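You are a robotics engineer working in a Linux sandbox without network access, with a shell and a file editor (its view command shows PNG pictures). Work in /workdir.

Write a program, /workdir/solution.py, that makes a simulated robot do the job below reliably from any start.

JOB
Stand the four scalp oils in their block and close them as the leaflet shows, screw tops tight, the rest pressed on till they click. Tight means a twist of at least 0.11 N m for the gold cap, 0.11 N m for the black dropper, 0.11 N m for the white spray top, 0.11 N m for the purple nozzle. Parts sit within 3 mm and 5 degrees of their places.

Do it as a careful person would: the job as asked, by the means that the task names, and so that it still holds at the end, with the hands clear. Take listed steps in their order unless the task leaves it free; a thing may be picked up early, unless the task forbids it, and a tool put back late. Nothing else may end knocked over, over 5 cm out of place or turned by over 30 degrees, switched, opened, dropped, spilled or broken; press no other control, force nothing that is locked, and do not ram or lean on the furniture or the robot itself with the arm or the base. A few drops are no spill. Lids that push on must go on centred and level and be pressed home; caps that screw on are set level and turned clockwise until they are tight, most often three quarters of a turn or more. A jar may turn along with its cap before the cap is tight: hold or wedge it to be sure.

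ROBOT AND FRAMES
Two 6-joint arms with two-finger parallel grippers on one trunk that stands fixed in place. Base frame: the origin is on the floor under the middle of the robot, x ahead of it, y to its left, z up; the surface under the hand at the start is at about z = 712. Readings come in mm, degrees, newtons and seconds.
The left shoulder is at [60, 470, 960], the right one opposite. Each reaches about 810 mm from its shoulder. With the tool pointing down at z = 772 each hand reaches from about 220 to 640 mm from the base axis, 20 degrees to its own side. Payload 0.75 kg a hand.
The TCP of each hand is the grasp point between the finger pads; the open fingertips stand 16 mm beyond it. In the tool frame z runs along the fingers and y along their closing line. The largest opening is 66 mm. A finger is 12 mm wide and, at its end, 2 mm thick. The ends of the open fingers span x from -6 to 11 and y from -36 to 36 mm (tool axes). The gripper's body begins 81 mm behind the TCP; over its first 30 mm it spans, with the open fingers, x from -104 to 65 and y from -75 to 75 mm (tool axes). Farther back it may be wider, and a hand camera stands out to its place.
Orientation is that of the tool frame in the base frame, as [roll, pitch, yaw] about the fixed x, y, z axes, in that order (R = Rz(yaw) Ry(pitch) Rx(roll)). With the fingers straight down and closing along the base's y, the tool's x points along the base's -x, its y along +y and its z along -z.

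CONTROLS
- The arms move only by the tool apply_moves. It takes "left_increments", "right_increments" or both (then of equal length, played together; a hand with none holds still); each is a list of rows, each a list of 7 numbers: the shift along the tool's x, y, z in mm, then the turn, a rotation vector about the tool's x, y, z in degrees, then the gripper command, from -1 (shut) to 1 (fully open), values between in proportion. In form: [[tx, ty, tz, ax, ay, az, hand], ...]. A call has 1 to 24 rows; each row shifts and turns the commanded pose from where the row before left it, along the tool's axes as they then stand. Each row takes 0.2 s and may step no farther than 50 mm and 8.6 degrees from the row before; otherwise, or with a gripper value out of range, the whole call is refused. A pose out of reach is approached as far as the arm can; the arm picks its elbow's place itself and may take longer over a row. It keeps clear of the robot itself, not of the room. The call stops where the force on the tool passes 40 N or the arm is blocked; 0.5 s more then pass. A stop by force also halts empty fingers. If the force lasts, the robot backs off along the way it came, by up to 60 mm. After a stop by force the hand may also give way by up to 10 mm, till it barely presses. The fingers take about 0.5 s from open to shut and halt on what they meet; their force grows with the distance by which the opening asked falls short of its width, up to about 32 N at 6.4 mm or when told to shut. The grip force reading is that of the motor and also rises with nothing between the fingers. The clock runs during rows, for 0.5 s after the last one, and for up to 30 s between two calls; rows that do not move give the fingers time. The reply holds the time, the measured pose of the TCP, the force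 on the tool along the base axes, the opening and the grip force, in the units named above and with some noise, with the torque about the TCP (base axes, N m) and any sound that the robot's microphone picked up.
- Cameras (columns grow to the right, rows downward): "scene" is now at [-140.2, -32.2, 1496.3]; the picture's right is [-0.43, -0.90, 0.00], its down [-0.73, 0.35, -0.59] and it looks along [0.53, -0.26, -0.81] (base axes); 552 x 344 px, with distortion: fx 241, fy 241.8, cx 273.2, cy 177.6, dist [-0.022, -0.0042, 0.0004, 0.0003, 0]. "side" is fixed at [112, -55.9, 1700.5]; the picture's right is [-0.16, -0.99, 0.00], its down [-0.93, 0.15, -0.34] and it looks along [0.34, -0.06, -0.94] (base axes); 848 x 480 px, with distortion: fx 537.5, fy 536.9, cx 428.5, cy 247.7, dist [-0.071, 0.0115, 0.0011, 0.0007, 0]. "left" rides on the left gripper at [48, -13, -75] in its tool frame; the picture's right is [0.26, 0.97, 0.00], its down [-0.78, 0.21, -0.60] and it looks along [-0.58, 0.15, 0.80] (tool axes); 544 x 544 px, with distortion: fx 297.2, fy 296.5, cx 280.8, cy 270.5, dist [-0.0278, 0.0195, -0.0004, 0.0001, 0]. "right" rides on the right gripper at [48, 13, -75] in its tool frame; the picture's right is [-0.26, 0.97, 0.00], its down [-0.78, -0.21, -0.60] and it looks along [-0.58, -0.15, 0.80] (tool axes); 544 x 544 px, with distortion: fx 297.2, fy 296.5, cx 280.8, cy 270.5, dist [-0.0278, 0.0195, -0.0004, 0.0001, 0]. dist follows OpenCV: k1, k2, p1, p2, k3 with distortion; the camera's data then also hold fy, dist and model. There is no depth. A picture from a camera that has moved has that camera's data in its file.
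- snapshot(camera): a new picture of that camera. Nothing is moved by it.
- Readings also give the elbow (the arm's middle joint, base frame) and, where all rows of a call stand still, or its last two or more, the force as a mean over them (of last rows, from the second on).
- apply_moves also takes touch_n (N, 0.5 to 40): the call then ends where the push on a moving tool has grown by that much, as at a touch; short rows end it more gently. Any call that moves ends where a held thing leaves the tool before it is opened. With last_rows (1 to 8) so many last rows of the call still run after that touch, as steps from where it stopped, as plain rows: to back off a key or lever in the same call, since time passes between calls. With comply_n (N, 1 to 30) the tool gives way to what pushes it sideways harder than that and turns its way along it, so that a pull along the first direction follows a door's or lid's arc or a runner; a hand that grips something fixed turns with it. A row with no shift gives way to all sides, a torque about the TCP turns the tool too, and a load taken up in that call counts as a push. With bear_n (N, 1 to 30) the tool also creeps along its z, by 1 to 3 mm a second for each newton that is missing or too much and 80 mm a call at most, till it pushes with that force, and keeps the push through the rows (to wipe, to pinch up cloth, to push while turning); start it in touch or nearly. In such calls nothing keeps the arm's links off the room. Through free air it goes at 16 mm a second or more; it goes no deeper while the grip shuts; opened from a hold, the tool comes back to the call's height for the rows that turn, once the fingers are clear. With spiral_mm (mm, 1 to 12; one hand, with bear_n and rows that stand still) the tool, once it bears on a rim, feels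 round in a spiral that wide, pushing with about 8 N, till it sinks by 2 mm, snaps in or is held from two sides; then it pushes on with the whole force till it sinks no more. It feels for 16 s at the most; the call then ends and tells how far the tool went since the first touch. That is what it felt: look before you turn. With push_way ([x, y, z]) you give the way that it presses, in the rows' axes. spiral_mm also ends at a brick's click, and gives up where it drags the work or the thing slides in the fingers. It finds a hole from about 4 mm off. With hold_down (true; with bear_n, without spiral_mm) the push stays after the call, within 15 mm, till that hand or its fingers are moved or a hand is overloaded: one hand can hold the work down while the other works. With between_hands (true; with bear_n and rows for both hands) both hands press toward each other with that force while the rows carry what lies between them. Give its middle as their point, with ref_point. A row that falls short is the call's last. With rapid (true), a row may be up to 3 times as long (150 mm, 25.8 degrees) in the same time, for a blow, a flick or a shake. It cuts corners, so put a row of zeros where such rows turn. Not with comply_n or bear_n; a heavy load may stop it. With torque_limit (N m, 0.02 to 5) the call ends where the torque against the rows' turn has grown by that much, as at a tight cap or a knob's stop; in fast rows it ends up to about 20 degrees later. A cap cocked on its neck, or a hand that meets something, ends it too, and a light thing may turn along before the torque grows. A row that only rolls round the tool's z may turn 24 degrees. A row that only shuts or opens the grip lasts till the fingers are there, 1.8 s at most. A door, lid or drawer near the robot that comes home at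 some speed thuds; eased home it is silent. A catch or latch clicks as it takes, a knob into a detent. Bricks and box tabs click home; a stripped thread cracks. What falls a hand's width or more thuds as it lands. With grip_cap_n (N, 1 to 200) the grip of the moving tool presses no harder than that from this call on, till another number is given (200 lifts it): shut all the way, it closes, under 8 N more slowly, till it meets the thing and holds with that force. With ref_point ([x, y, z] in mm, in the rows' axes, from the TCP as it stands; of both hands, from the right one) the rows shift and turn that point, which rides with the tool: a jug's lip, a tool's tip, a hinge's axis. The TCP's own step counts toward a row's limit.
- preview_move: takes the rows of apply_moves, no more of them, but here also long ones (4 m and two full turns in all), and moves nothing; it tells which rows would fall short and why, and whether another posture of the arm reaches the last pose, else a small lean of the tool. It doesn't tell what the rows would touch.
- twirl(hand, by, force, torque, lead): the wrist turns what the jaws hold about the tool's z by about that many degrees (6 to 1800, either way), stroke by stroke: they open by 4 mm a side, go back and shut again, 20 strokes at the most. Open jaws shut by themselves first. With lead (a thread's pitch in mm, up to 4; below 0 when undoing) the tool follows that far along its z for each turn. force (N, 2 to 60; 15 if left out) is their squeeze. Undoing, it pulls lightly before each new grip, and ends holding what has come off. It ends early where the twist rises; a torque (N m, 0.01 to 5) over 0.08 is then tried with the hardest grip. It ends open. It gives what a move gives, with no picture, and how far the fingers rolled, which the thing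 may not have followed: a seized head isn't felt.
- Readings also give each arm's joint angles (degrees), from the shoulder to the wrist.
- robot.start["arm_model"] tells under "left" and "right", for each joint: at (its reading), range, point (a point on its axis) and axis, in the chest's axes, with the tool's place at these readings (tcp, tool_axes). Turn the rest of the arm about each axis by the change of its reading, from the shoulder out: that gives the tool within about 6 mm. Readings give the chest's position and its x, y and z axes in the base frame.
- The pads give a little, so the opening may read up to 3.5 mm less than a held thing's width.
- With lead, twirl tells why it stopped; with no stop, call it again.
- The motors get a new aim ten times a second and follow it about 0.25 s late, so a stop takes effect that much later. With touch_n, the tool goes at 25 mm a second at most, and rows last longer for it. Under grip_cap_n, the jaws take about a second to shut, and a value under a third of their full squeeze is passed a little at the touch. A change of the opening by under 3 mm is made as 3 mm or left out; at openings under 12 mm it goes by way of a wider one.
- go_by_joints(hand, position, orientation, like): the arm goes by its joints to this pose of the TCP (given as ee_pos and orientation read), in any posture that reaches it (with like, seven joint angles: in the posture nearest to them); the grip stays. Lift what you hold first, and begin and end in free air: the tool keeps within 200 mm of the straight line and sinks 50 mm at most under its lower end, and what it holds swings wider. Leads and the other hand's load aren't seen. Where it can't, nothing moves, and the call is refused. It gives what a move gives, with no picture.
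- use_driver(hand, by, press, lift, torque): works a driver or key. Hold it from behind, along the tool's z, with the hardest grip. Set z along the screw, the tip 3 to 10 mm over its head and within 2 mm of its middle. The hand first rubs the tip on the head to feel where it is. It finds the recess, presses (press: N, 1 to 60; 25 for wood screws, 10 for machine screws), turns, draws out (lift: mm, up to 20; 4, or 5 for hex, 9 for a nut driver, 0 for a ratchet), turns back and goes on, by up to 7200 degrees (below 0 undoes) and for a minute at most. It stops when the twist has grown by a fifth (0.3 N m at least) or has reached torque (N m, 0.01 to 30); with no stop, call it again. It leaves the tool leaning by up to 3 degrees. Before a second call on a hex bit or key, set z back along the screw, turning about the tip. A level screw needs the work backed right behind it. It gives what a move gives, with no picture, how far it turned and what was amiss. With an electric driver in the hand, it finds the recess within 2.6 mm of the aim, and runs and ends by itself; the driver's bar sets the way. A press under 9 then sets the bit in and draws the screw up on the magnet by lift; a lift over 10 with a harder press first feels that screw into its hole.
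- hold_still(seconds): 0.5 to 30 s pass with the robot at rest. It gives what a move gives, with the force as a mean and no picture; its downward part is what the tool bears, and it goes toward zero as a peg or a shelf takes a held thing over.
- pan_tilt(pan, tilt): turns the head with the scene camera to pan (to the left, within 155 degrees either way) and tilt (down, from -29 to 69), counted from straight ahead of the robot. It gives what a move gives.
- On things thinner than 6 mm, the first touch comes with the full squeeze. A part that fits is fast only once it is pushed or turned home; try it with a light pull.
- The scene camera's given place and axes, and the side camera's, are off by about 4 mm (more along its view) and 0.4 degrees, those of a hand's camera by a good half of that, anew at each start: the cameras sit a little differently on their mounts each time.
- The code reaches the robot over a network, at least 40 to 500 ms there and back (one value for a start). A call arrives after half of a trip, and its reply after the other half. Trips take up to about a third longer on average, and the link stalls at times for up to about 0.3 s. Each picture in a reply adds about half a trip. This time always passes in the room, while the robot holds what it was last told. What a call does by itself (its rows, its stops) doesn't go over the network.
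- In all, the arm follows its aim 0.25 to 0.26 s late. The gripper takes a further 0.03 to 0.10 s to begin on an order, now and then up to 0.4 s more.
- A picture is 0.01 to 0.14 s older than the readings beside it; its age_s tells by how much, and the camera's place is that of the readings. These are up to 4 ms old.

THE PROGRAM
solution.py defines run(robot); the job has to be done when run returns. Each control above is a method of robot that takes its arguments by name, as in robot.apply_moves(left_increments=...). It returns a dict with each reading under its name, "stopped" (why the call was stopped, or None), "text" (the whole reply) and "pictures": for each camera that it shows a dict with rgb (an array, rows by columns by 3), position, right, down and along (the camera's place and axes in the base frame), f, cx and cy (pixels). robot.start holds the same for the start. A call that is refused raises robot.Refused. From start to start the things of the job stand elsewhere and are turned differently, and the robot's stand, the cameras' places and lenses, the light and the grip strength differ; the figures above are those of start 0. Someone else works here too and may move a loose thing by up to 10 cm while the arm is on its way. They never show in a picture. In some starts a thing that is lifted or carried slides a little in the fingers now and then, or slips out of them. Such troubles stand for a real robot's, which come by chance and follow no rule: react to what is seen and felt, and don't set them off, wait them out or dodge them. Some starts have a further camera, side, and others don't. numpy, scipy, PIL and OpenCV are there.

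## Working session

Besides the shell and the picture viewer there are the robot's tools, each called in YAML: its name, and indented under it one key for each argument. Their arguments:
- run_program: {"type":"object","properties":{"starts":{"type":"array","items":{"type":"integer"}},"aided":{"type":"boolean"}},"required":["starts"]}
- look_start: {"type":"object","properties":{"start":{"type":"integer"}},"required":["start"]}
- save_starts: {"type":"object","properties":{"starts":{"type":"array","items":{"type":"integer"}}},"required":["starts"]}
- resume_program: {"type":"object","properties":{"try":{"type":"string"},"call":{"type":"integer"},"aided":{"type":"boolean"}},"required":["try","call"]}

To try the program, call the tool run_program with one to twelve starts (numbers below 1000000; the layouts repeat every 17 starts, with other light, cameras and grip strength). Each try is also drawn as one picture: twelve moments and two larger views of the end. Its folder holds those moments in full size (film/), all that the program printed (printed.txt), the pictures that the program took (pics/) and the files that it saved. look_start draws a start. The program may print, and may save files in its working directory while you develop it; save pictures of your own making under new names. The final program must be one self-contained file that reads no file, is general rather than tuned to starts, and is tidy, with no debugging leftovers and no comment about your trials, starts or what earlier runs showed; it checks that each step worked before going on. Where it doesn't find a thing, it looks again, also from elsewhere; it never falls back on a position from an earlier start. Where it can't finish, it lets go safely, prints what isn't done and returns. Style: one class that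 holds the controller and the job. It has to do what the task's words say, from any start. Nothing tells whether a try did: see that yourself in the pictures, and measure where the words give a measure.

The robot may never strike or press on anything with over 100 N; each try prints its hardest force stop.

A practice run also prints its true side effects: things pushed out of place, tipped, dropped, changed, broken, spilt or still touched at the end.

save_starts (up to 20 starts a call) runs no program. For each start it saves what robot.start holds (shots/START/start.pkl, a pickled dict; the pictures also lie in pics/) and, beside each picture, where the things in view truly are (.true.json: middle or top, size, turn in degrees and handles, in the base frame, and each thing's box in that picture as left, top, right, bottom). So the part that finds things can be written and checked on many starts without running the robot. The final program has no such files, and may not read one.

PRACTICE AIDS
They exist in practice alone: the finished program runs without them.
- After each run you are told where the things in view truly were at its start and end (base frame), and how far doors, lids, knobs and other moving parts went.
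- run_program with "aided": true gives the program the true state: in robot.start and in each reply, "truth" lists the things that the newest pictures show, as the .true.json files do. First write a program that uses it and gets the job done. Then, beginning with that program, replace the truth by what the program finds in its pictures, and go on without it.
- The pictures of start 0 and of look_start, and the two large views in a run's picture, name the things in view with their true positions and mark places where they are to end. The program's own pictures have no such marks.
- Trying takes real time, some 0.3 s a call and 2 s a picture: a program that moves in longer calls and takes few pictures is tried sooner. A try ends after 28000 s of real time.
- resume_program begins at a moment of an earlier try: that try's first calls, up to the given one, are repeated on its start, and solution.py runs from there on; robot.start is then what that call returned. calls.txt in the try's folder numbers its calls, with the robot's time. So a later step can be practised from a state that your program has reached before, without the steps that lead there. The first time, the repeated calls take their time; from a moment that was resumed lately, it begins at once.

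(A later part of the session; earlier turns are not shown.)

```bash
cd /workdir; mkdir -p tmp; cat > tmp/truthall.py <<'E'
import json,glob,pickle,os
for s in range(17):
    T={}
    for f in sorted(glob.glob(f'shots/{s}/pics/*.true.json')):
        for t in json.load(open(f))['things']:
            T.setdefault(t['name'],t)
    st=pickle.load(open(f'shots/{s}/start.pkl','rb'))
    print('== start',s,[k for k in st if isinstance(st[k],dict) and 'rgb' in st[k]], st['left_ee_pos'],st['right_ee_pos'],st['head pan, tilt'])
    for n,t in sorted(T.items()):
        print('   %-24s'%n,t['centre'],t['size'],'yaw',t['yaw'],'tilt',t['tilt'],t['foot_top_z'], {k:v for k,v in t.items() if k not in('name','centre','size','yaw','tilt','foot_top_z','box')} or '')
E
python3 tmp/truthall.py
```

```text
== start 0 [] [347.1, 60.1, 1030.6] [422.0, -303.5, 1059.9] [-25.7, 53.7]
   black dropper            [557.0, -268.0, 787.0] [26.0, 25.0, 98.0] yaw 1.0 tilt 0 [738.0, 835.0] 
   blue square bottle       [659.0, 83.0, 752.0] [34.0, 34.0, 80.0] yaw -73.0 tilt 0 [712.0, 792.0] 
   brass leg                [396.0, -500.0, 765.0] [14.0, 14.0, 89.0] yaw 0.0 tilt 0 [721.0, 810.0] 
   brown square bottle      [453.0, -65.0, 752.0] [27.0, 27.0, 80.0] yaw 140.0 tilt 0 [712.0, 792.0] 
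   clear spray cover        [388.0, 4.0, 724.0] [24.0, 23.0, 25.0] yaw -151.0 tilt 0 [712.0, 737.0] 
   dropper stand            [557.0, -268.0, 752.0] [170.0, 80.0, 80.0] yaw -89.0 tilt 0 [712.0, 792.0] 
   gold cap                 [357.0, -182.0, 724.0] [26.0, 25.0, 32.0] yaw -89.0 tilt 89 [712.0, 737.0] 
   green square bottle      [455.0, 94.0, 760.0] [38.0, 38.0, 96.0] yaw 139.0 tilt 0 [712.0, 808.0] 
   marble bottle block      [546.0, -10.0, 729.0] [264.0, 72.0, 34.0] yaw -90.0 tilt 0 [712.0, 746.0] 
   pink square bottle       [654.0, -18.0, 762.0] [42.0, 42.0, 100.0] yaw -118.0 tilt 0 [712.0, 812.0] 
   purple nozzle            [617.0, -442.0, 723.0] [30.0, 29.0, 48.0] yaw 8.0 tilt 110 [700.0, 745.0] 
   red tip cap              [459.0, -173.0, 719.0] [14.0, 13.0, 21.0] yaw 151.0 tilt 89 [712.0, 725.0] 
   roller ball plug         [556.0, -213.0, 795.0] [16.0, 16.0, 22.0] yaw 1.0 tilt 0 [784.0, 806.0] 
   white spray top          [558.0, -323.0, 776.0] [28.0, 27.0, 105.0] yaw 1.0 tilt 0 [724.0, 828.0] 
== start 1 [] [331.4, 121.9, 1046.9] [336.7, -104.4, 1022.9] [0.7, 44.7]
   black dropper            [544.0, -163.0, 787.0] [26.0, 25.0, 98.0] yaw -5.0 tilt 0 [738.0, 835.0] 
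   blue square bottle       [330.0, 140.0, 752.0] [34.0, 34.0, 80.0] yaw -135.0 tilt 0 [712.0, 792.0] 
   brass leg                [346.0, -400.0, 765.0] [14.0, 14.0, 89.0] yaw 0.0 tilt 0 [721.0, 810.0] 
   brown square bottle      [572.0, 323.0, 752.0] [27.0, 27.0, 80.0] yaw -37.0 tilt 0 [712.0, 792.0] 
   clear spray cover        [342.0, -193.0, 724.0] [24.0, 23.0, 25.0] yaw 50.0 tilt 0 [712.0, 737.0] 
   dropper stand            [544.0, -163.0, 752.0] [170.0, 80.0, 80.0] yaw -95.0 tilt 0 [712.0, 792.0] 
   gold cap                 [511.0, 268.0, 724.0] [26.0, 25.0, 32.0] yaw -167.0 tilt 89 [712.0, 737.0] 
   green square bottle      [414.0, 160.0, 760.0] [38.0, 38.0, 96.0] yaw -90.0 tilt 0 [712.0, 808.0] 
   marble bottle block      [496.0, 90.0, 729.0] [264.0, 72.0, 34.0] yaw -90.0 tilt 0 [712.0, 746.0] 
   pink square bottle       [590.0, 66.0, 762.0] [42.0, 42.0, 100.0] yaw 123.0 tilt 0 [712.0, 812.0] 
   purple nozzle            [405.0, 42.0, 723.0] [30.0, 29.0, 48.0] yaw -129.0 tilt 110 [700.0, 745.0] 
   red tip cap              [322.0, -2.0, 719.0] [14.0, 13.0, 21.0] yaw 30.0 tilt 89 [712.0, 725.0] 
   roller ball plug         [549.0, -108.0, 795.0] [16.0, 16.0, 22.0] yaw -5.0 tilt 0 [784.0, 806.0] 
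   white spray top          [539.0, -218.0, 776.0] [28.0, 27.0, 105.0] yaw -5.0 tilt 0 [724.0, 828.0] 
== start 2 [] [379.8, 282.9, 1011.5] [270.0, -101.5, 1063.2] [18.3, 62.4]
   black dropper            [464.0, -101.0, 787.0] [26.0, 25.0, 98.0] yaw -5.0 tilt 0 [738.0, 835.0] 
   blue square bottle       [466.0, 391.0, 752.0] [34.0, 34.0, 80.0] yaw 19.0 tilt 0 [712.0, 792.0] 
   brass leg                [296.0, -350.0, 765.0] [14.0, 14.0, 89.0] yaw 0.0 tilt 0 [721.0, 810.0] 
   brown square bottle      [293.0, 278.0, 752.0] [27.0, 27.0, 80.0] yaw -164.0 tilt 0 [712.0, 792.0] 
   clear spray cover        [534.0, 161.0, 724.0] [24.0, 23.0, 25.0] yaw 120.0 tilt 0 [712.0, 737.0] 
   dropper stand            [464.0, -101.0, 752.0] [170.0, 80.0, 80.0] yaw -95.0 tilt 0 [712.0, 792.0] 
   gold cap                 [352.0, -111.0, 724.0] [26.0, 25.0, 32.0] yaw -134.0 tilt 89 [712.0, 737.0] 
   green square bottle      [328.0, 177.0, 760.0] [38.0, 38.0, 96.0] yaw -72.0 tilt 0 [712.0, 808.0] 
   leaflet                  [727.0, 128.0, 845.0] [420.0, 193.0, 265.0] yaw -84.0 tilt 0 [712.0, 977.0] 
   marble bottle block      [446.0, 140.0, 729.0] [264.0, 72.0, 34.0] yaw -90.0 tilt 0 [712.0, 746.0] 
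   pink square bottle       [302.0, 425.0, 762.0] [42.0, 42.0, 100.0] yaw -97.0 tilt 0 [712.0, 812.0] 
   purple nozzle            [354.0, -240.0, 723.0] [30.0, 29.0, 48.0] yaw -60.0 tilt 110 [700.0, 745.0] 
   red tip cap              [536.0, -198.0, 719.0] [14.0, 13.0, 21.0] yaw 172.0 tilt 89 [712.0, 725.0] 
   roller ball plug         [468.0, -46.0, 795.0] [16.0, 16.0, 22.0] yaw -5.0 tilt 0 [784.0, 806.0] 
   white spray top          [460.0, -156.0, 776.0] [28.0, 27.0, 105.0] yaw -5.0 tilt 0 [724.0, 828.0] 
== start 3 [] [424.5, 292.5, 994.8] [427.7, -749.9, 930.5] [17.6, 46.0]
   beeswax candle           [296.0, -815.0, 732.0] [38.0, 37.0, 40.0] yaw 0.0 tilt 0 [712.0, 752.0] 
   black dropper            [543.0, -63.0, 787.0] [26.0, 25.0, 98.0] yaw 15.0 tilt 0 [738.0, 835.0] 
   blue dish                [396.0, -930.0, 719.0] [215.0, 75.0, 14.0] yaw 0.0 tilt 0 [712.0, 726.0] 
   blue square bottle       [358.0, 483.0, 752.0] [34.0, 34.0, 80.0] yaw 70.0 tilt 0 [712.0, 792.0] 
   brown square bottle      [563.0, 222.0, 752.0] [27.0, 27.0, 80.0] yaw -43.0 tilt 0 [712.0, 792.0] 
   clear spray cover        [356.0, -214.0, 724.0] [24.0, 23.0, 25.0] yaw -121.0 tilt 0 [712.0, 737.0] 
   gold cap                 [446.0, -105.0, 724.0] [26.0, 25.0, 32.0] yaw -11.0 tilt 89 [712.0, 737.0] 
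   green square bottle      [311.0, 235.0, 760.0] [38.0, 38.0, 96.0] yaw -37.0 tilt 0 [712.0, 808.0] 
   pink square bottle       [335.0, 407.0, 762.0] [42.0, 42.0, 100.0] yaw 57.0 tilt 0 [712.0, 812.0] 
   purple nozzle            [546.0, 125.0, 723.0] [30.0, 29.0, 48.0] yaw 32.0 tilt 110 [700.0, 745.0] 
   red candle cup           [296.0, -735.0, 727.0] [48.0, 48.0, 30.0] yaw 0.0 tilt 0 [712.0, 742.0] 
   red tip cap              [434.0, -40.0, 719.0] [14.0, 13.0, 21.0] yaw -10.0 tilt 89 [712.0, 725.0] 
   roller ball plug         [529.0, -10.0, 795.0] [16.0, 16.0, 22.0] yaw 15.0 tilt 0 [784.0, 806.0] 
   warmer base              [446.0, -610.0, 722.0] [150.0, 150.0, 20.0] yaw -90.0 tilt 0 [712.0, 732.0] 
   white bowl               [456.0, -800.0, 744.0] [122.0, 122.0, 64.0] yaw 0.0 tilt 0 [712.0, 776.0] 
   white spray top          [557.0, -116.0, 776.0] [28.0, 27.0, 105.0] yaw 15.0 tilt 0 [724.0, 828.0] 
== start 4 [] [324.7, 140.0, 990.9] [374.5, -183.3, 993.8] [-4.0, 58.7]
   black dropper            [546.0, -186.0, 787.0] [26.0, 25.0, 98.0] yaw 1.0 tilt 0 [738.0, 835.0] 
   blue square bottle       [639.0, 422.0, 752.0] [34.0, 34.0, 80.0] yaw 145.0 tilt 0 [712.0, 792.0] 
   brass leg                [346.0, -400.0, 765.0] [14.0, 14.0, 89.0] yaw 0.0 tilt 0 [721.0, 810.0] 
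   brown square bottle      [414.0, 138.0, 752.0] [27.0, 27.0, 80.0] yaw -163.0 tilt 0 [712.0, 792.0] 
   clear spray cover        [405.0, 4.0, 724.0] [24.0, 23.0, 25.0] yaw 165.0 tilt 0 [712.0, 737.0] 
   dropper stand            [546.0, -186.0, 752.0] [170.0, 80.0, 80.0] yaw -89.0 tilt 0 [712.0, 792.0] 
   gold cap                 [426.0, 202.0, 724.0] [26.0, 25.0, 32.0] yaw -141.0 tilt 89 [712.0, 737.0] 
   green square bottle      [339.0, 86.0, 760.0] [38.0, 38.0, 96.0] yaw -47.0 tilt 0 [712.0, 808.0] 
   marble bottle block      [496.0, 90.0, 729.0] [264.0, 72.0, 34.0] yaw -90.0 tilt 0 [712.0, 746.0] 
   pink square bottle       [300.0, 237.0, 762.0] [42.0, 42.0, 100.0] yaw 2.0 tilt 0 [712.0, 812.0] 
   purple nozzle            [393.0, -248.0, 723.0] [30.0, 29.0, 48.0] yaw 114.0 tilt 110 [700.0, 745.0] 
   red tip cap              [299.0, 10.0, 719.0] [14.0, 13.0, 21.0] yaw 80.0 tilt 89 [712.0, 725.0] 
   roller ball plug         [545.0, -131.0, 795.0] [16.0, 16.0, 22.0] yaw 1.0 tilt 0 [784.0, 806.0] 
   white spray top          [546.0, -241.0, 776.0] [28.0, 27.0, 105.0] yaw 1.0 tilt 0 [724.0, 828.0] 
== start 5 [] [319.6, 149.9, 1015.9] [335.1, -109.4, 1025.6] [-12.1, 50.9]
   black dropper            [422.0, -196.0, 787.0] [26.0, 25.0, 98.0] yaw 13.0 tilt 0 [738.0, 835.0] 
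   blue square bottle       [570.0, 216.0, 752.0] [34.0, 34.0, 80.0] yaw 146.0 tilt 0 [712.0, 792.0] 
   brass leg                [296.0, -400.0, 765.0] [14.0, 14.0, 89.0] yaw 0.0 tilt 0 [721.0, 810.0] 
   brown square bottle      [444.0, 304.0, 752.0] [27.0, 27.0, 80.0] yaw 31.0 tilt 0 [712.0, 792.0] 
   clear spray cover        [313.0, 62.0, 724.0] [24.0, 23.0, 25.0] yaw 140.0 tilt 0 [712.0, 737.0] 
   dropper stand            [422.0, -196.0, 752.0] [170.0, 80.0, 80.0] yaw -77.0 tilt 0 [712.0, 792.0] 
   gold cap                 [590.0, 107.0, 724.0] [26.0, 25.0, 32.0] yaw -65.0 tilt 89 [712.0, 737.0] 
   green square bottle      [618.0, 338.0, 760.0] [38.0, 38.0, 96.0] yaw -14.0 tilt 0 [712.0, 808.0] 
   marble bottle block      [446.0, 90.0, 729.0] [264.0, 72.0, 34.0] yaw -90.0 tilt 0 [712.0, 746.0] 
   pink square bottle       [317.0, 157.0, 762.0] [42.0, 42.0, 100.0] yaw -107.0 tilt 0 [712.0, 812.0] 
   purple nozzle            [290.0, -161.0, 723.0] [30.0, 29.0, 48.0] yaw -65.0 tilt 110 [700.0, 745.0] 
   red tip cap              [530.0, -261.0, 719.0] [14.0, 13.0, 21.0] yaw 71.0 tilt 89 [712.0, 725.0] 
   roller ball plug         [409.0, -142.0, 795.0] [16.0, 16.0, 22.0] yaw 13.0 tilt 0 [784.0, 806.0] 
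   white spray top          [435.0, -249.0, 776.0] [28.0, 27.0, 105.0] yaw 13.0 tilt 0 [724.0, 828.0] 
== start 6 [] [327.6, 131.6, 1049.5] [382.3, -242.9, 982.7] [11.7, 51.5]
   black dropper            [494.0, -199.0, 787.0] [26.0, 25.0, 98.0] yaw -10.0 tilt 0 [738.0, 835.0] 
   blue square bottle       [537.0, 281.0, 752.0] [34.0, 34.0, 80.0] yaw -164.0 tilt 0 [712.0, 792.0] 
   brass leg                [346.0, -450.0, 765.0] [14.0, 14.0, 89.0] yaw 0.0 tilt 0 [721.0, 810.0] 
   brown square bottle      [322.0, 32.0, 752.0] [27.0, 27.0, 80.0] yaw -76.0 tilt 0 [712.0, 792.0] 
   clear spray cover        [405.0, -311.0, 724.0] [24.0, 23.0, 25.0] yaw -111.0 tilt 0 [712.0, 737.0] 
   dropper stand            [494.0, -199.0, 752.0] [170.0, 80.0, 80.0] yaw -100.0 tilt 0 [712.0, 792.0] 
   gold cap                 [367.0, -58.0, 724.0] [26.0, 25.0, 32.0] yaw -25.0 tilt 89 [712.0, 737.0] 
   green square bottle      [363.0, 275.0, 760.0] [38.0, 38.0, 96.0] yaw -98.0 tilt 0 [712.0, 808.0] 
   marble bottle block      [496.0, 40.0, 729.0] [264.0, 72.0, 34.0] yaw -90.0 tilt 0 [712.0, 746.0] 
   pink square bottle       [350.0, 193.0, 762.0] [42.0, 42.0, 100.0] yaw -15.0 tilt 0 [712.0, 812.0] 
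   purple nozzle            [631.0, -88.0, 723.0] [30.0, 29.0, 48.0] yaw -116.0 tilt 110 [700.0, 745.0] 
   red tip cap              [384.0, 106.0, 719.0] [14.0, 13.0, 21.0] yaw -109.0 tilt 89 [712.0, 725.0] 
   roller ball plug         [504.0, -145.0, 795.0] [16.0, 16.0, 22.0] yaw -10.0 tilt 0 [784.0, 806.0] 
   white spray top          [484.0, -253.0, 776.0] [28.0, 27.0, 105.0] yaw -10.0 tilt 0 [724.0, 828.0] 
== start 7 [] [331.1, 122.4, 1009.6] [374.3, -183.6, 1017.0] [-2.5, 64.1]
   black dropper            [410.0, -103.0, 787.0] [26.0, 25.0, 98.0] yaw -7.0 tilt 0 [738.0, 835.0] 
   blue square bottle       [418.0, 417.0, 752.0] [34.0, 34.0, 80.0] yaw -104.0 tilt 0 [712.0, 792.0] 
   brass leg                [296.0, -350.0, 765.0] [14.0, 14.0, 89.0] yaw 0.0 tilt 0 [721.0, 810.0] 
   brown square bottle      [369.0, 146.0, 752.0] [27.0, 27.0, 80.0] yaw -36.0 tilt 0 [712.0, 792.0] 
   clear spray cover        [504.0, -33.0, 724.0] [24.0, 23.0, 25.0] yaw -7.0 tilt 0 [712.0, 737.0] 
   dropper stand            [410.0, -103.0, 752.0] [170.0, 80.0, 80.0] yaw -97.0 tilt 0 [712.0, 792.0] 
   gold cap                 [541.0, 48.0, 724.0] [26.0, 25.0, 32.0] yaw 103.0 tilt 89 [712.0, 737.0] 
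   green square bottle      [606.0, 77.0, 760.0] [38.0, 38.0, 96.0] yaw 32.0 tilt 0 [712.0, 808.0] 
   marble bottle block      [446.0, 140.0, 729.0] [264.0, 72.0, 34.0] yaw -90.0 tilt 0 [712.0, 746.0] 
   pink square bottle       [365.0, 303.0, 762.0] [42.0, 42.0, 100.0] yaw -36.0 tilt 0 [712.0, 812.0] 
   purple nozzle            [247.0, -28.0, 723.0] [30.0, 29.0, 48.0] yaw 153.0 tilt 110 [700.0, 745.0] 
   red tip cap              [275.0, -124.0, 719.0] [14.0, 13.0, 21.0] yaw -71.0 tilt 89 [712.0, 725.0] 
   roller ball plug         [416.0, -48.0, 795.0] [16.0, 16.0, 22.0] yaw -7.0 tilt 0 [784.0, 806.0] 
   white spray top          [403.0, -158.0, 776.0] [28.0, 27.0, 105.0] yaw -7.0 tilt 0 [724.0, 828.0] 
== start 8 [] [383.5, 163.0, 976.2] [325.2, -136.4, 1024.4] [-2.7, 52.6]
   black dropper            [506.0, -162.0, 787.0] [26.0, 25.0, 98.0] yaw 2.0 tilt 0 [738.0, 835.0] 
   blue square bottle       [355.0, 238.0, 752.0] [34.0, 34.0, 80.0] yaw -47.0 tilt 0 [712.0, 792.0] 
   brass leg                [296.0, -400.0, 765.0] [14.0, 14.0, 89.0] yaw 0.0 tilt 0 [721.0, 810.0] 
   brown square bottle      [412.0, 317.0, 752.0] [27.0, 27.0, 80.0] yaw -52.0 tilt 0 [712.0, 792.0] 
   clear spray cover        [402.0, -243.0, 724.0] [24.0, 23.0, 25.0] yaw -43.0 tilt 0 [712.0, 737.0] 
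   dropper stand            [506.0, -162.0, 752.0] [170.0, 80.0, 80.0] yaw -88.0 tilt 0 [712.0, 792.0] 
   gold cap                 [388.0, -327.0, 724.0] [26.0, 25.0, 32.0] yaw 17.0 tilt 89 [712.0, 737.0] 
   green square bottle      [593.0, 131.0, 760.0] [38.0, 38.0, 96.0] yaw 26.0 tilt 0 [712.0, 808.0] 
   leaflet                  [744.0, 107.0, 845.0] [420.0, 193.0, 265.0] yaw -91.0 tilt 0 [712.0, 977.0] 
   marble bottle block      [446.0, 90.0, 729.0] [264.0, 72.0, 34.0] yaw -90.0 tilt 0 [712.0, 746.0] 
   pink square bottle       [527.0, 303.0, 762.0] [42.0, 42.0, 100.0] yaw 35.0 tilt 0 [712.0, 812.0] 
   purple nozzle            [378.0, -129.0, 723.0] [30.0, 29.0, 48.0] yaw 67.0 tilt 110 [700.0, 745.0] 
   red tip cap              [340.0, -31.0, 719.0] [14.0, 13.0, 21.0] yaw 80.0 tilt 89 [712.0, 725.0] 
   roller ball plug         [504.0, -107.0, 795.0] [16.0, 16.0, 22.0] yaw 2.0 tilt 0 [784.0, 806.0] 
   white spray top          [508.0, -217.0, 776.0] [28.0, 27.0, 105.0] yaw 2.0 tilt 0 [724.0, 828.0] 
== start 9 [] [342.2, 239.8, 1047.6] [278.1, -76.5, 1059.7] [11.3, 52.9]
   black dropper            [502.0, -65.0, 787.0] [26.0, 25.0, 98.0] yaw -7.0 tilt 0 [738.0, 835.0] 
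   blue square bottle       [401.0, 491.0, 752.0] [34.0, 34.0, 80.0] yaw 129.0 tilt 0 [712.0, 792.0] 
   brass leg                [296.0, -300.0, 765.0] [14.0, 14.0, 89.0] yaw 0.0 tilt 0 [721.0, 810.0] 
   brown square bottle      [339.0, 178.0, 752.0] [27.0, 27.0, 80.0] yaw -4.0 tilt 0 [712.0, 792.0] 
   clear spray cover        [522.0, 87.0, 724.0] [24.0, 23.0, 25.0] yaw -99.0 tilt 0 [712.0, 737.0] 
   dropper stand            [502.0, -65.0, 752.0] [170.0, 80.0, 80.0] yaw -97.0 tilt 0 [712.0, 792.0] 
   gold cap                 [552.0, 197.0, 724.0] [26.0, 25.0, 32.0] yaw -137.0 tilt 89 [712.0, 737.0] 
   green square bottle      [241.0, 181.0, 760.0] [38.0, 38.0, 96.0] yaw 70.0 tilt 0 [712.0, 808.0] 
   marble bottle block      [446.0, 190.0, 729.0] [264.0, 72.0, 34.0] yaw -90.0 tilt 0 [712.0, 746.0] 
   pink square bottle       [339.0, 261.0, 762.0] [42.0, 42.0, 100.0] yaw 8.0 tilt 0 [712.0, 812.0] 
   purple nozzle            [235.0, 108.0, 723.0] [30.0, 29.0, 48.0] yaw -79.0 tilt 110 [700.0, 745.0] 
   red tip cap              [595.0, -178.0, 719.0] [14.0, 13.0, 21.0] yaw 17.0 tilt 89 [712.0, 725.0] 
   roller ball plug         [509.0, -11.0, 795.0] [16.0, 16.0, 22.0] yaw -7.0 tilt 0 [784.0, 806.0] 
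   white spray top          [495.0, -120.0, 776.0] [28.0, 27.0, 105.0] yaw -7.0 tilt 0 [724.0, 828.0] 
== start 10 [] [321.4, 147.0, 1046.4] [365.3, -200.9, 959.4] [7.9, 55.3]
   black dropper            [549.0, -171.0, 787.0] [26.0, 25.0, 98.0] yaw -19.0 tilt 0 [738.0, 835.0] 
   blue square bottle       [504.0, 350.0, 752.0] [34.0, 34.0, 80.0] yaw -113.0 tilt 0 [712.0, 792.0] 
   brass leg                [296.0, -400.0, 765.0] [14.0, 14.0, 89.0] yaw 0.0 tilt 0 [721.0, 810.0] 
   brown square bottle      [237.0, 14.0, 752.0] [27.0, 27.0, 80.0] yaw -114.0 tilt 0 [712.0, 792.0] 
   clear spray cover        [324.0, -274.0, 724.0] [24.0, 23.0, 25.0] yaw -29.0 tilt 0 [712.0, 737.0] 
   dropper stand            [549.0, -171.0, 752.0] [170.0, 80.0, 80.0] yaw -109.0 tilt 0 [712.0, 792.0] 
   gold cap                 [531.0, 17.0, 724.0] [26.0, 25.0, 32.0] yaw -53.0 tilt 89 [712.0, 737.0] 
   green square bottle      [449.0, 444.0, 760.0] [38.0, 38.0, 96.0] yaw 98.0 tilt 0 [712.0, 808.0] 
   marble bottle block      [446.0, 90.0, 729.0] [264.0, 72.0, 34.0] yaw -90.0 tilt 0 [712.0, 746.0] 
   pink square bottle       [306.0, 324.0, 762.0] [42.0, 42.0, 100.0] yaw 42.0 tilt 0 [712.0, 812.0] 
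   purple nozzle            [257.0, -96.0, 723.0] [30.0, 29.0, 48.0] yaw 62.0 tilt 110 [700.0, 745.0] 
   red tip cap              [359.0, -131.0, 719.0] [14.0, 13.0, 21.0] yaw -59.0 tilt 89 [712.0, 725.0] 
   roller ball plug         [567.0, -119.0, 795.0] [16.0, 16.0, 22.0] yaw -19.0 tilt 0 [784.0, 806.0] 
   white spray top          [531.0, -223.0, 776.0] [28.0, 27.0, 105.0] yaw -19.0 tilt 0 [724.0, 828.0] 
== start 11 [] [342.8, 80.8, 997.2] [445.1, -274.5, 1008.5] [-5.5, 48.2]
   black dropper            [429.0, -292.0, 787.0] [26.0, 25.0, 98.0] yaw -7.0 tilt 0 [738.0, 835.0] 
   blue square bottle       [571.0, 323.0, 752.0] [34.0, 34.0, 80.0] yaw -82.0 tilt 0 [712.0, 792.0] 
   brass leg                [296.0, -500.0, 765.0] [14.0, 14.0, 89.0] yaw 0.0 tilt 0 [721.0, 810.0] 
   brown square bottle      [376.0, 182.0, 752.0] [27.0, 27.0, 80.0] yaw -112.0 tilt 0 [712.0, 792.0] 
   clear spray cover        [523.0, -72.0, 724.0] [24.0, 23.0, 25.0] yaw 128.0 tilt 0 [712.0, 737.0] 
   dropper stand            [429.0, -292.0, 752.0] [170.0, 80.0, 80.0] yaw -97.0 tilt 0 [712.0, 792.0] 
   gold cap                 [518.0, -305.0, 724.0] [26.0, 25.0, 32.0] yaw -103.0 tilt 89 [712.0, 737.0] 
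   green square bottle      [311.0, 144.0, 760.0] [38.0, 38.0, 96.0] yaw 75.0 tilt 0 [712.0, 808.0] 
   marble bottle block      [446.0, -10.0, 729.0] [264.0, 72.0, 34.0] yaw -90.0 tilt 0 [712.0, 746.0] 
   pink square bottle       [395.0, 283.0, 762.0] [42.0, 42.0, 100.0] yaw -167.0 tilt 0 [712.0, 812.0] 
   purple nozzle            [549.0, -139.0, 723.0] [30.0, 29.0, 48.0] yaw -18.0 tilt 110 [700.0, 745.0] 
   red tip cap              [364.0, 56.0, 719.0] [14.0, 13.0, 21.0] yaw -67.0 tilt 89 [712.0, 725.0] 
   roller ball plug         [435.0, -237.0, 795.0] [16.0, 16.0, 22.0] yaw -7.0 tilt 0 [784.0, 806.0] 
   white spray top          [422.0, -346.0, 776.0] [28.0, 27.0, 105.0] yaw -7.0 tilt 0 [724.0, 828.0] 
== start 12 [] [319.8, 149.5, 1056.2] [334.3, -111.7, 984.1] [11.8, 57.4]
   black dropper            [541.0, -101.0, 787.0] [26.0, 25.0, 98.0] yaw 2.0 tilt 0 [738.0, 835.0] 
   blue square bottle       [322.0, 462.0, 752.0] [34.0, 34.0, 80.0] yaw -21.0 tilt 0 [712.0, 792.0] 
   brass leg                [296.0, -350.0, 765.0] [14.0, 14.0, 89.0] yaw 0.0 tilt 0 [721.0, 810.0] 
   brown square bottle      [554.0, 313.0, 752.0] [27.0, 27.0, 80.0] yaw -77.0 tilt 0 [712.0, 792.0] 
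   clear spray cover        [246.0, -99.0, 724.0] [24.0, 23.0, 25.0] yaw -130.0 tilt 0 [712.0, 737.0] 
   dropper stand            [541.0, -101.0, 752.0] [170.0, 80.0, 80.0] yaw -88.0 tilt 0 [712.0, 792.0] 
   gold cap                 [292.0, 90.0, 724.0] [26.0, 25.0, 32.0] yaw -101.0 tilt 89 [712.0, 737.0] 
   green square bottle      [535.0, 80.0, 760.0] [38.0, 38.0, 96.0] yaw 175.0 tilt 0 [712.0, 808.0] 
   marble bottle block      [446.0, 140.0, 729.0] [264.0, 72.0, 34.0] yaw -90.0 tilt 0 [712.0, 746.0] 
   pink square bottle       [467.0, 453.0, 762.0] [42.0, 42.0, 100.0] yaw -84.0 tilt 0 [712.0, 812.0] 
   purple nozzle            [352.0, 53.0, 723.0] [30.0, 29.0, 48.0] yaw -123.0 tilt 110 [700.0, 745.0] 
   red tip cap              [236.0, 74.0, 719.0] [14.0, 13.0, 21.0] yaw -134.0 tilt 89 [712.0, 725.0] 
   roller ball plug         [539.0, -46.0, 795.0] [16.0, 16.0, 22.0] yaw 2.0 tilt 0 [784.0, 806.0] 
   white spray top          [542.0, -156.0, 776.0] [28.0, 27.0, 105.0] yaw 2.0 tilt 0 [724.0, 828.0] 
== start 13 [] [337.3, 101.5, 1008.2] [456.1, -272.8, 969.6] [2.8, 60.1]
   black dropper            [507.0, -266.0, 787.0] [26.0, 25.0, 98.0] yaw 7.0 tilt 0 [738.0, 835.0] 
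   blue square bottle       [301.0, 85.0, 752.0] [34.0, 34.0, 80.0] yaw -147.0 tilt 0 [712.0, 792.0] 
   brass leg                [296.0, -500.0, 765.0] [14.0, 14.0, 89.0] yaw 0.0 tilt 0 [721.0, 810.0] 
   brown square bottle      [535.0, 103.0, 752.0] [27.0, 27.0, 80.0] yaw -131.0 tilt 0 [712.0, 792.0] 
   clear spray cover        [360.0, 88.0, 724.0] [24.0, 23.0, 25.0] yaw -36.0 tilt 0 [712.0, 737.0] 
   dropper stand            [507.0, -266.0, 752.0] [170.0, 80.0, 80.0] yaw -83.0 tilt 0 [712.0, 792.0] 
   gold cap                 [297.0, -183.0, 724.0] [26.0, 25.0, 32.0] yaw 161.0 tilt 89 [712.0, 737.0] 
   green square bottle      [461.0, 175.0, 760.0] [38.0, 38.0, 96.0] yaw -141.0 tilt 0 [712.0, 808.0] 
   leaflet                  [712.0, -85.0, 845.0] [420.0, 193.0, 265.0] yaw -83.0 tilt 0 [712.0, 977.0] 
   marble bottle block      [446.0, -10.0, 729.0] [264.0, 72.0, 34.0] yaw -90.0 tilt 0 [712.0, 746.0] 
   pink square bottle       [420.0, 277.0, 762.0] [42.0, 42.0, 100.0] yaw 115.0 tilt 0 [712.0, 812.0] 
   purple nozzle            [413.0, -270.0, 723.0] [30.0, 29.0, 48.0] yaw 164.0 tilt 110 [700.0, 745.0] 
   red tip cap              [272.0, -44.0, 719.0] [14.0, 13.0, 21.0] yaw 25.0 tilt 89 [712.0, 725.0] 
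   roller ball plug         [500.0, -212.0, 795.0] [16.0, 16.0, 22.0] yaw 7.0 tilt 0 [784.0, 806.0] 
   white spray top          [514.0, -321.0, 776.0] [28.0, 27.0, 105.0] yaw 7.0 tilt 0 [724.0, 828.0] 
== start 14 [] [426.9, 232.0, 972.4] [344.1, -74.6, 987.6] [-9.0, 63.0]
   black dropper            [423.0, -166.0, 787.0] [26.0, 25.0, 98.0] yaw -17.0 tilt 0 [738.0, 835.0] 
   blue square bottle       [600.0, 207.0, 752.0] [34.0, 34.0, 80.0] yaw -97.0 tilt 0 [712.0, 792.0] 
   brass leg                [296.0, -350.0, 765.0] [14.0, 14.0, 89.0] yaw 0.0 tilt 0 [721.0, 810.0] 
   brown square bottle      [351.0, 214.0, 752.0] [27.0, 27.0, 80.0] yaw 101.0 tilt 0 [712.0, 792.0] 
   clear spray cover        [545.0, 123.0, 724.0] [24.0, 23.0, 25.0] yaw 104.0 tilt 0 [712.0, 737.0] 
   dropper stand            [423.0, -166.0, 752.0] [170.0, 80.0, 80.0] yaw -107.0 tilt 0 [712.0, 792.0] 
   gold cap                 [319.0, -141.0, 724.0] [26.0, 25.0, 32.0] yaw 163.0 tilt 89 [712.0, 737.0] 
   green square bottle      [337.0, 286.0, 760.0] [38.0, 38.0, 96.0] yaw -103.0 tilt 0 [712.0, 808.0] 
   leaflet                  [758.0, 173.0, 845.0] [420.0, 193.0, 265.0] yaw -86.0 tilt 0 [712.0, 977.0] 
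   marble bottle block      [446.0, 140.0, 729.0] [264.0, 72.0, 34.0] yaw -90.0 tilt 0 [712.0, 746.0] 
   pink square bottle       [374.0, 396.0, 762.0] [42.0, 42.0, 100.0] yaw -134.0 tilt 0 [712.0, 812.0] 
   purple nozzle            [338.0, 147.0, 723.0] [30.0, 29.0, 48.0] yaw 92.0 tilt 110 [700.0, 745.0] 
   red tip cap              [362.0, 58.0, 719.0] [14.0, 13.0, 21.0] yaw -28.0 tilt 89 [712.0, 725.0] 
   roller ball plug         [439.0, -114.0, 795.0] [16.0, 16.0, 22.0] yaw -17.0 tilt 0 [784.0, 806.0] 
   white spray top          [407.0, -219.0, 776.0] [28.0, 27.0, 105.0] yaw -17.0 tilt 0 [724.0, 828.0] 
== start 15 [] [350.7, 34.0, 1028.8] [437.7, -355.1, 1033.4] [-18.9, 50.1]
   black dropper            [504.0, -316.0, 787.0] [26.0, 25.0, 98.0] yaw -4.0 tilt 0 [738.0, 835.0] 
   blue square bottle       [412.0, 53.0, 752.0] [34.0, 34.0, 80.0] yaw -168.0 tilt 0 [712.0, 792.0] 
   brass leg                [346.0, -550.0, 765.0] [14.0, 14.0, 89.0] yaw 0.0 tilt 0 [721.0, 810.0] 
   brown square bottle      [568.0, 176.0, 752.0] [27.0, 27.0, 80.0] yaw -40.0 tilt 0 [712.0, 792.0] 
   clear spray cover        [625.0, -162.0, 724.0] [24.0, 23.0, 25.0] yaw 52.0 tilt 0 [712.0, 737.0] 
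   dropper stand            [504.0, -316.0, 752.0] [170.0, 80.0, 80.0] yaw -94.0 tilt 0 [712.0, 792.0] 
   gold cap                 [656.0, -322.0, 724.0] [26.0, 25.0, 32.0] yaw -91.0 tilt 89 [712.0, 737.0] 
   green square bottle      [315.0, 16.0, 760.0] [38.0, 38.0, 96.0] yaw 178.0 tilt 0 [712.0, 808.0] 
   marble bottle block      [496.0, -60.0, 729.0] [264.0, 72.0, 34.0] yaw -90.0 tilt 0 [712.0, 746.0] 
   pink square bottle       [366.0, 119.0, 762.0] [42.0, 42.0, 100.0] yaw -53.0 tilt 0 [712.0, 812.0] 
   purple nozzle            [292.0, -119.0, 723.0] [30.0, 29.0, 48.0] yaw -163.0 tilt 110 [700.0, 745.0] 
   red tip cap              [646.0, -388.0, 719.0] [14.0, 13.0, 21.0] yaw 67.0 tilt 89 [712.0, 725.0] 
   roller ball plug         [508.0, -261.0, 795.0] [16.0, 16.0, 22.0] yaw -4.0 tilt 0 [784.0, 806.0] 
   white spray top          [500.0, -370.0, 776.0] [28.0, 27.0, 105.0] yaw -4.0 tilt 0 [724.0, 828.0] 
== start 16 [] [349.3, 45.3, 1014.0] [353.3, -222.1, 1035.1] [7.5, 43.6]
   black dropper            [491.0, -285.0, 787.0] [26.0, 25.0, 98.0] yaw 10.0 tilt 0 [738.0, 835.0] 
   blue square bottle       [521.0, 261.0, 752.0] [34.0, 34.0, 80.0] yaw -105.0 tilt 0 [712.0, 792.0] 
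   brass leg                [346.0, -500.0, 765.0] [14.0, 14.0, 89.0] yaw 0.0 tilt 0 [721.0, 810.0] 
   brown square bottle      [506.0, 159.0, 752.0] [27.0, 27.0, 80.0] yaw -62.0 tilt 0 [712.0, 792.0] 
   clear spray cover        [357.0, -167.0, 724.0] [24.0, 23.0, 25.0] yaw 123.0 tilt 0 [712.0, 737.0] 
   dropper stand            [491.0, -285.0, 752.0] [170.0, 80.0, 80.0] yaw -80.0 tilt 0 [712.0, 792.0] 
   gold cap                 [398.0, 4.0, 724.0] [26.0, 25.0, 32.0] yaw -78.0 tilt 89 [712.0, 737.0] 
   green square bottle      [595.0, 65.0, 760.0] [38.0, 38.0, 96.0] yaw 117.0 tilt 0 [712.0, 808.0] 
   marble bottle block      [496.0, -10.0, 729.0] [264.0, 72.0, 34.0] yaw -90.0 tilt 0 [712.0, 746.0] 
   pink square bottle       [399.0, 86.0, 762.0] [42.0, 42.0, 100.0] yaw 144.0 tilt 0 [712.0, 812.0] 
   purple nozzle            [342.0, -64.0, 723.0] [30.0, 29.0, 48.0] yaw -30.0 tilt 110 [700.0, 745.0] 
   red tip cap              [620.0, -310.0, 719.0] [14.0, 13.0, 21.0] yaw 24.0 tilt 89 [712.0, 725.0] 
   roller ball plug         [482.0, -230.0, 795.0] [16.0, 16.0, 22.0] yaw 10.0 tilt 0 [784.0, 806.0] 
   white spray top          [501.0, -339.0, 776.0] [28.0, 27.0, 105.0] yaw 10.0 tilt 0 [724.0, 828.0] 
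```

```bash
cd /workdir; ls shots/*/pics/*side.png; python3 -c "
import cv2
im=cv2.imread('shots/0/pics/000_side.png')
cv2.imwrite('tmp/a.png',cv2.resize(im[0:145,240:490],None,fx=5,fy=5,interpolation=cv2.INTER_CUBIC))
cv2.imwrite('tmp/b.png',cv2.resize(im[130:320,290:600],None,fx=4,fy=4,interpolation=cv2.INTER_CUBIC))
"
```

```text
shots/0/pics/000_side.png
shots/1/pics/000_side.png
shots/10/pics/000_side.png
shots/11/pics/000_side.png
shots/12/pics/000_side.png
shots/13/pics/000_side.png
shots/14/pics/000_side.png
shots/15/pics/000_side.png
shots/16/pics/000_side.png
shots/2/pics/000_side.png
shots/3/pics/000_side.png
shots/4/pics/000_side.png
shots/5/pics/000_side.png
shots/6/pics/000_side.png
shots/7/pics/000_side.png
shots/8/pics/000_side.png
shots/9/pics/000_side.png
```

View /workdir/tmp/a.png

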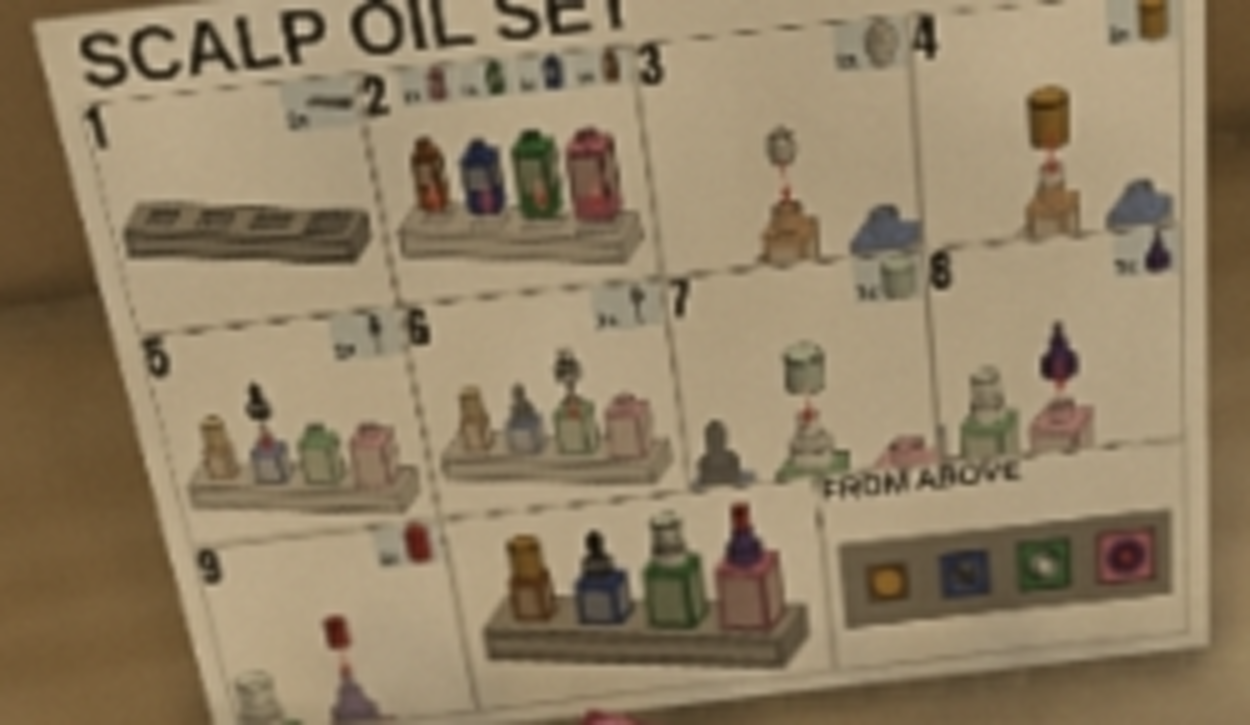

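View /workdir/tmp/b.png

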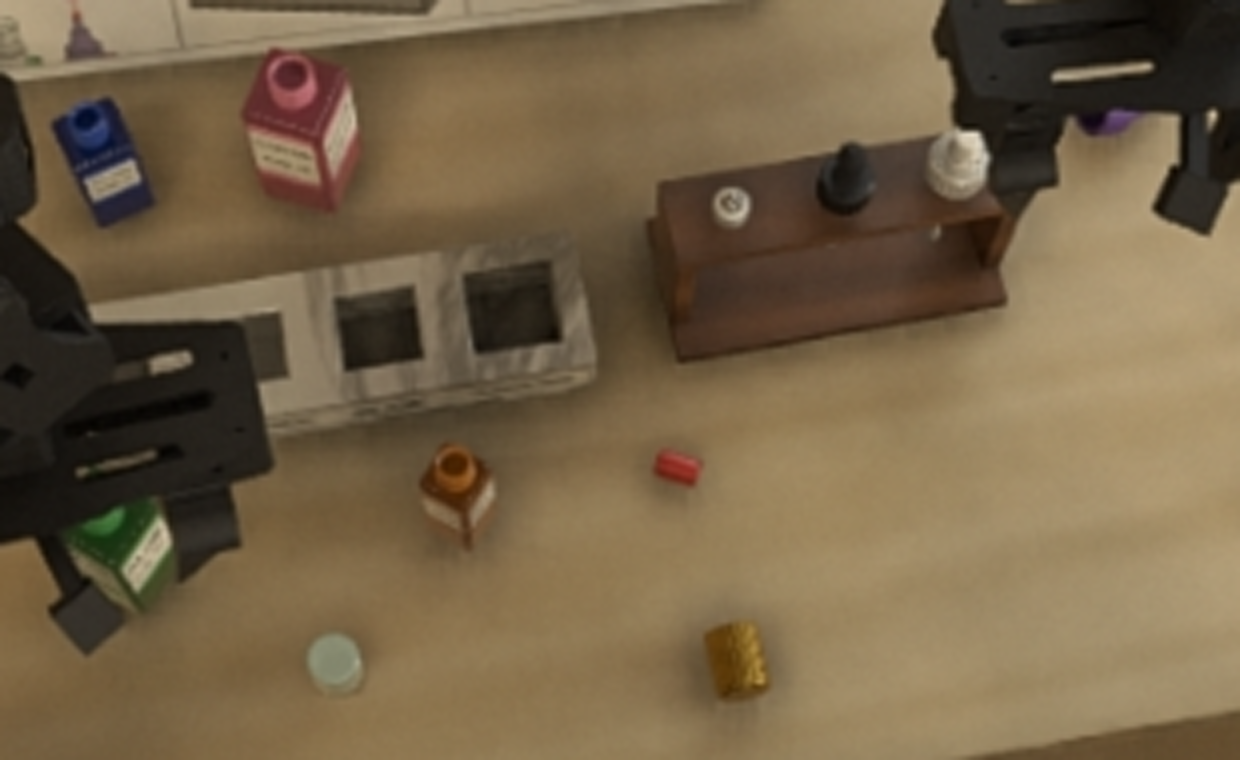

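```bash
cd /workdir; python3 -c "
import cv2,numpy as np
for cam in ['side','scene']:
  for k,grp in enumerate([range(1,7),range(7,13),range(13,17)]):
    ims=[cv2.imread(f'shots/{s}/pics/000_{cam}.png') for s in grp]
    print([i.shape for i in ims])
    ims=[cv2.resize(i,(848,480 if cam=='side' else 528),interpolation=cv2.INTER_CUBIC) for i in ims]
    for i,s in zip(ims,grp): cv2.putText(i,str(s),(10,30),0,1,(0,255,255),2)
    rows=[np.hstack(ims[i:i+2]) for i in range(0,len(ims),2)]
    cv2.imwrite(f'tmp/{cam}{k}.png',np.vstack(rows))
"
```

```text
[(480, 848, 3), (480, 848, 3), (480, 848, 3), (480, 848, 3), (480, 848, 3), (480, 848, 3)]
[(480, 848, 3), (480, 848, 3), (480, 848, 3), (480, 848, 3), (480, 848, 3), (480, 848, 3)]
[(480, 848, 3), (480, 848, 3), (480, 848, 3), (480, 848, 3)]
[(344, 552, 3), (344, 552, 3), (344, 552, 3), (344, 552, 3), (344, 552, 3), (344, 552, 3)]
[(344, 552, 3), (344, 552, 3), (344, 552, 3), (344, 552, 3), (344, 552, 3), (344, 552, 3)]
[(344, 552, 3), (344, 552, 3), (344, 552, 3), (344, 552, 3)]
```

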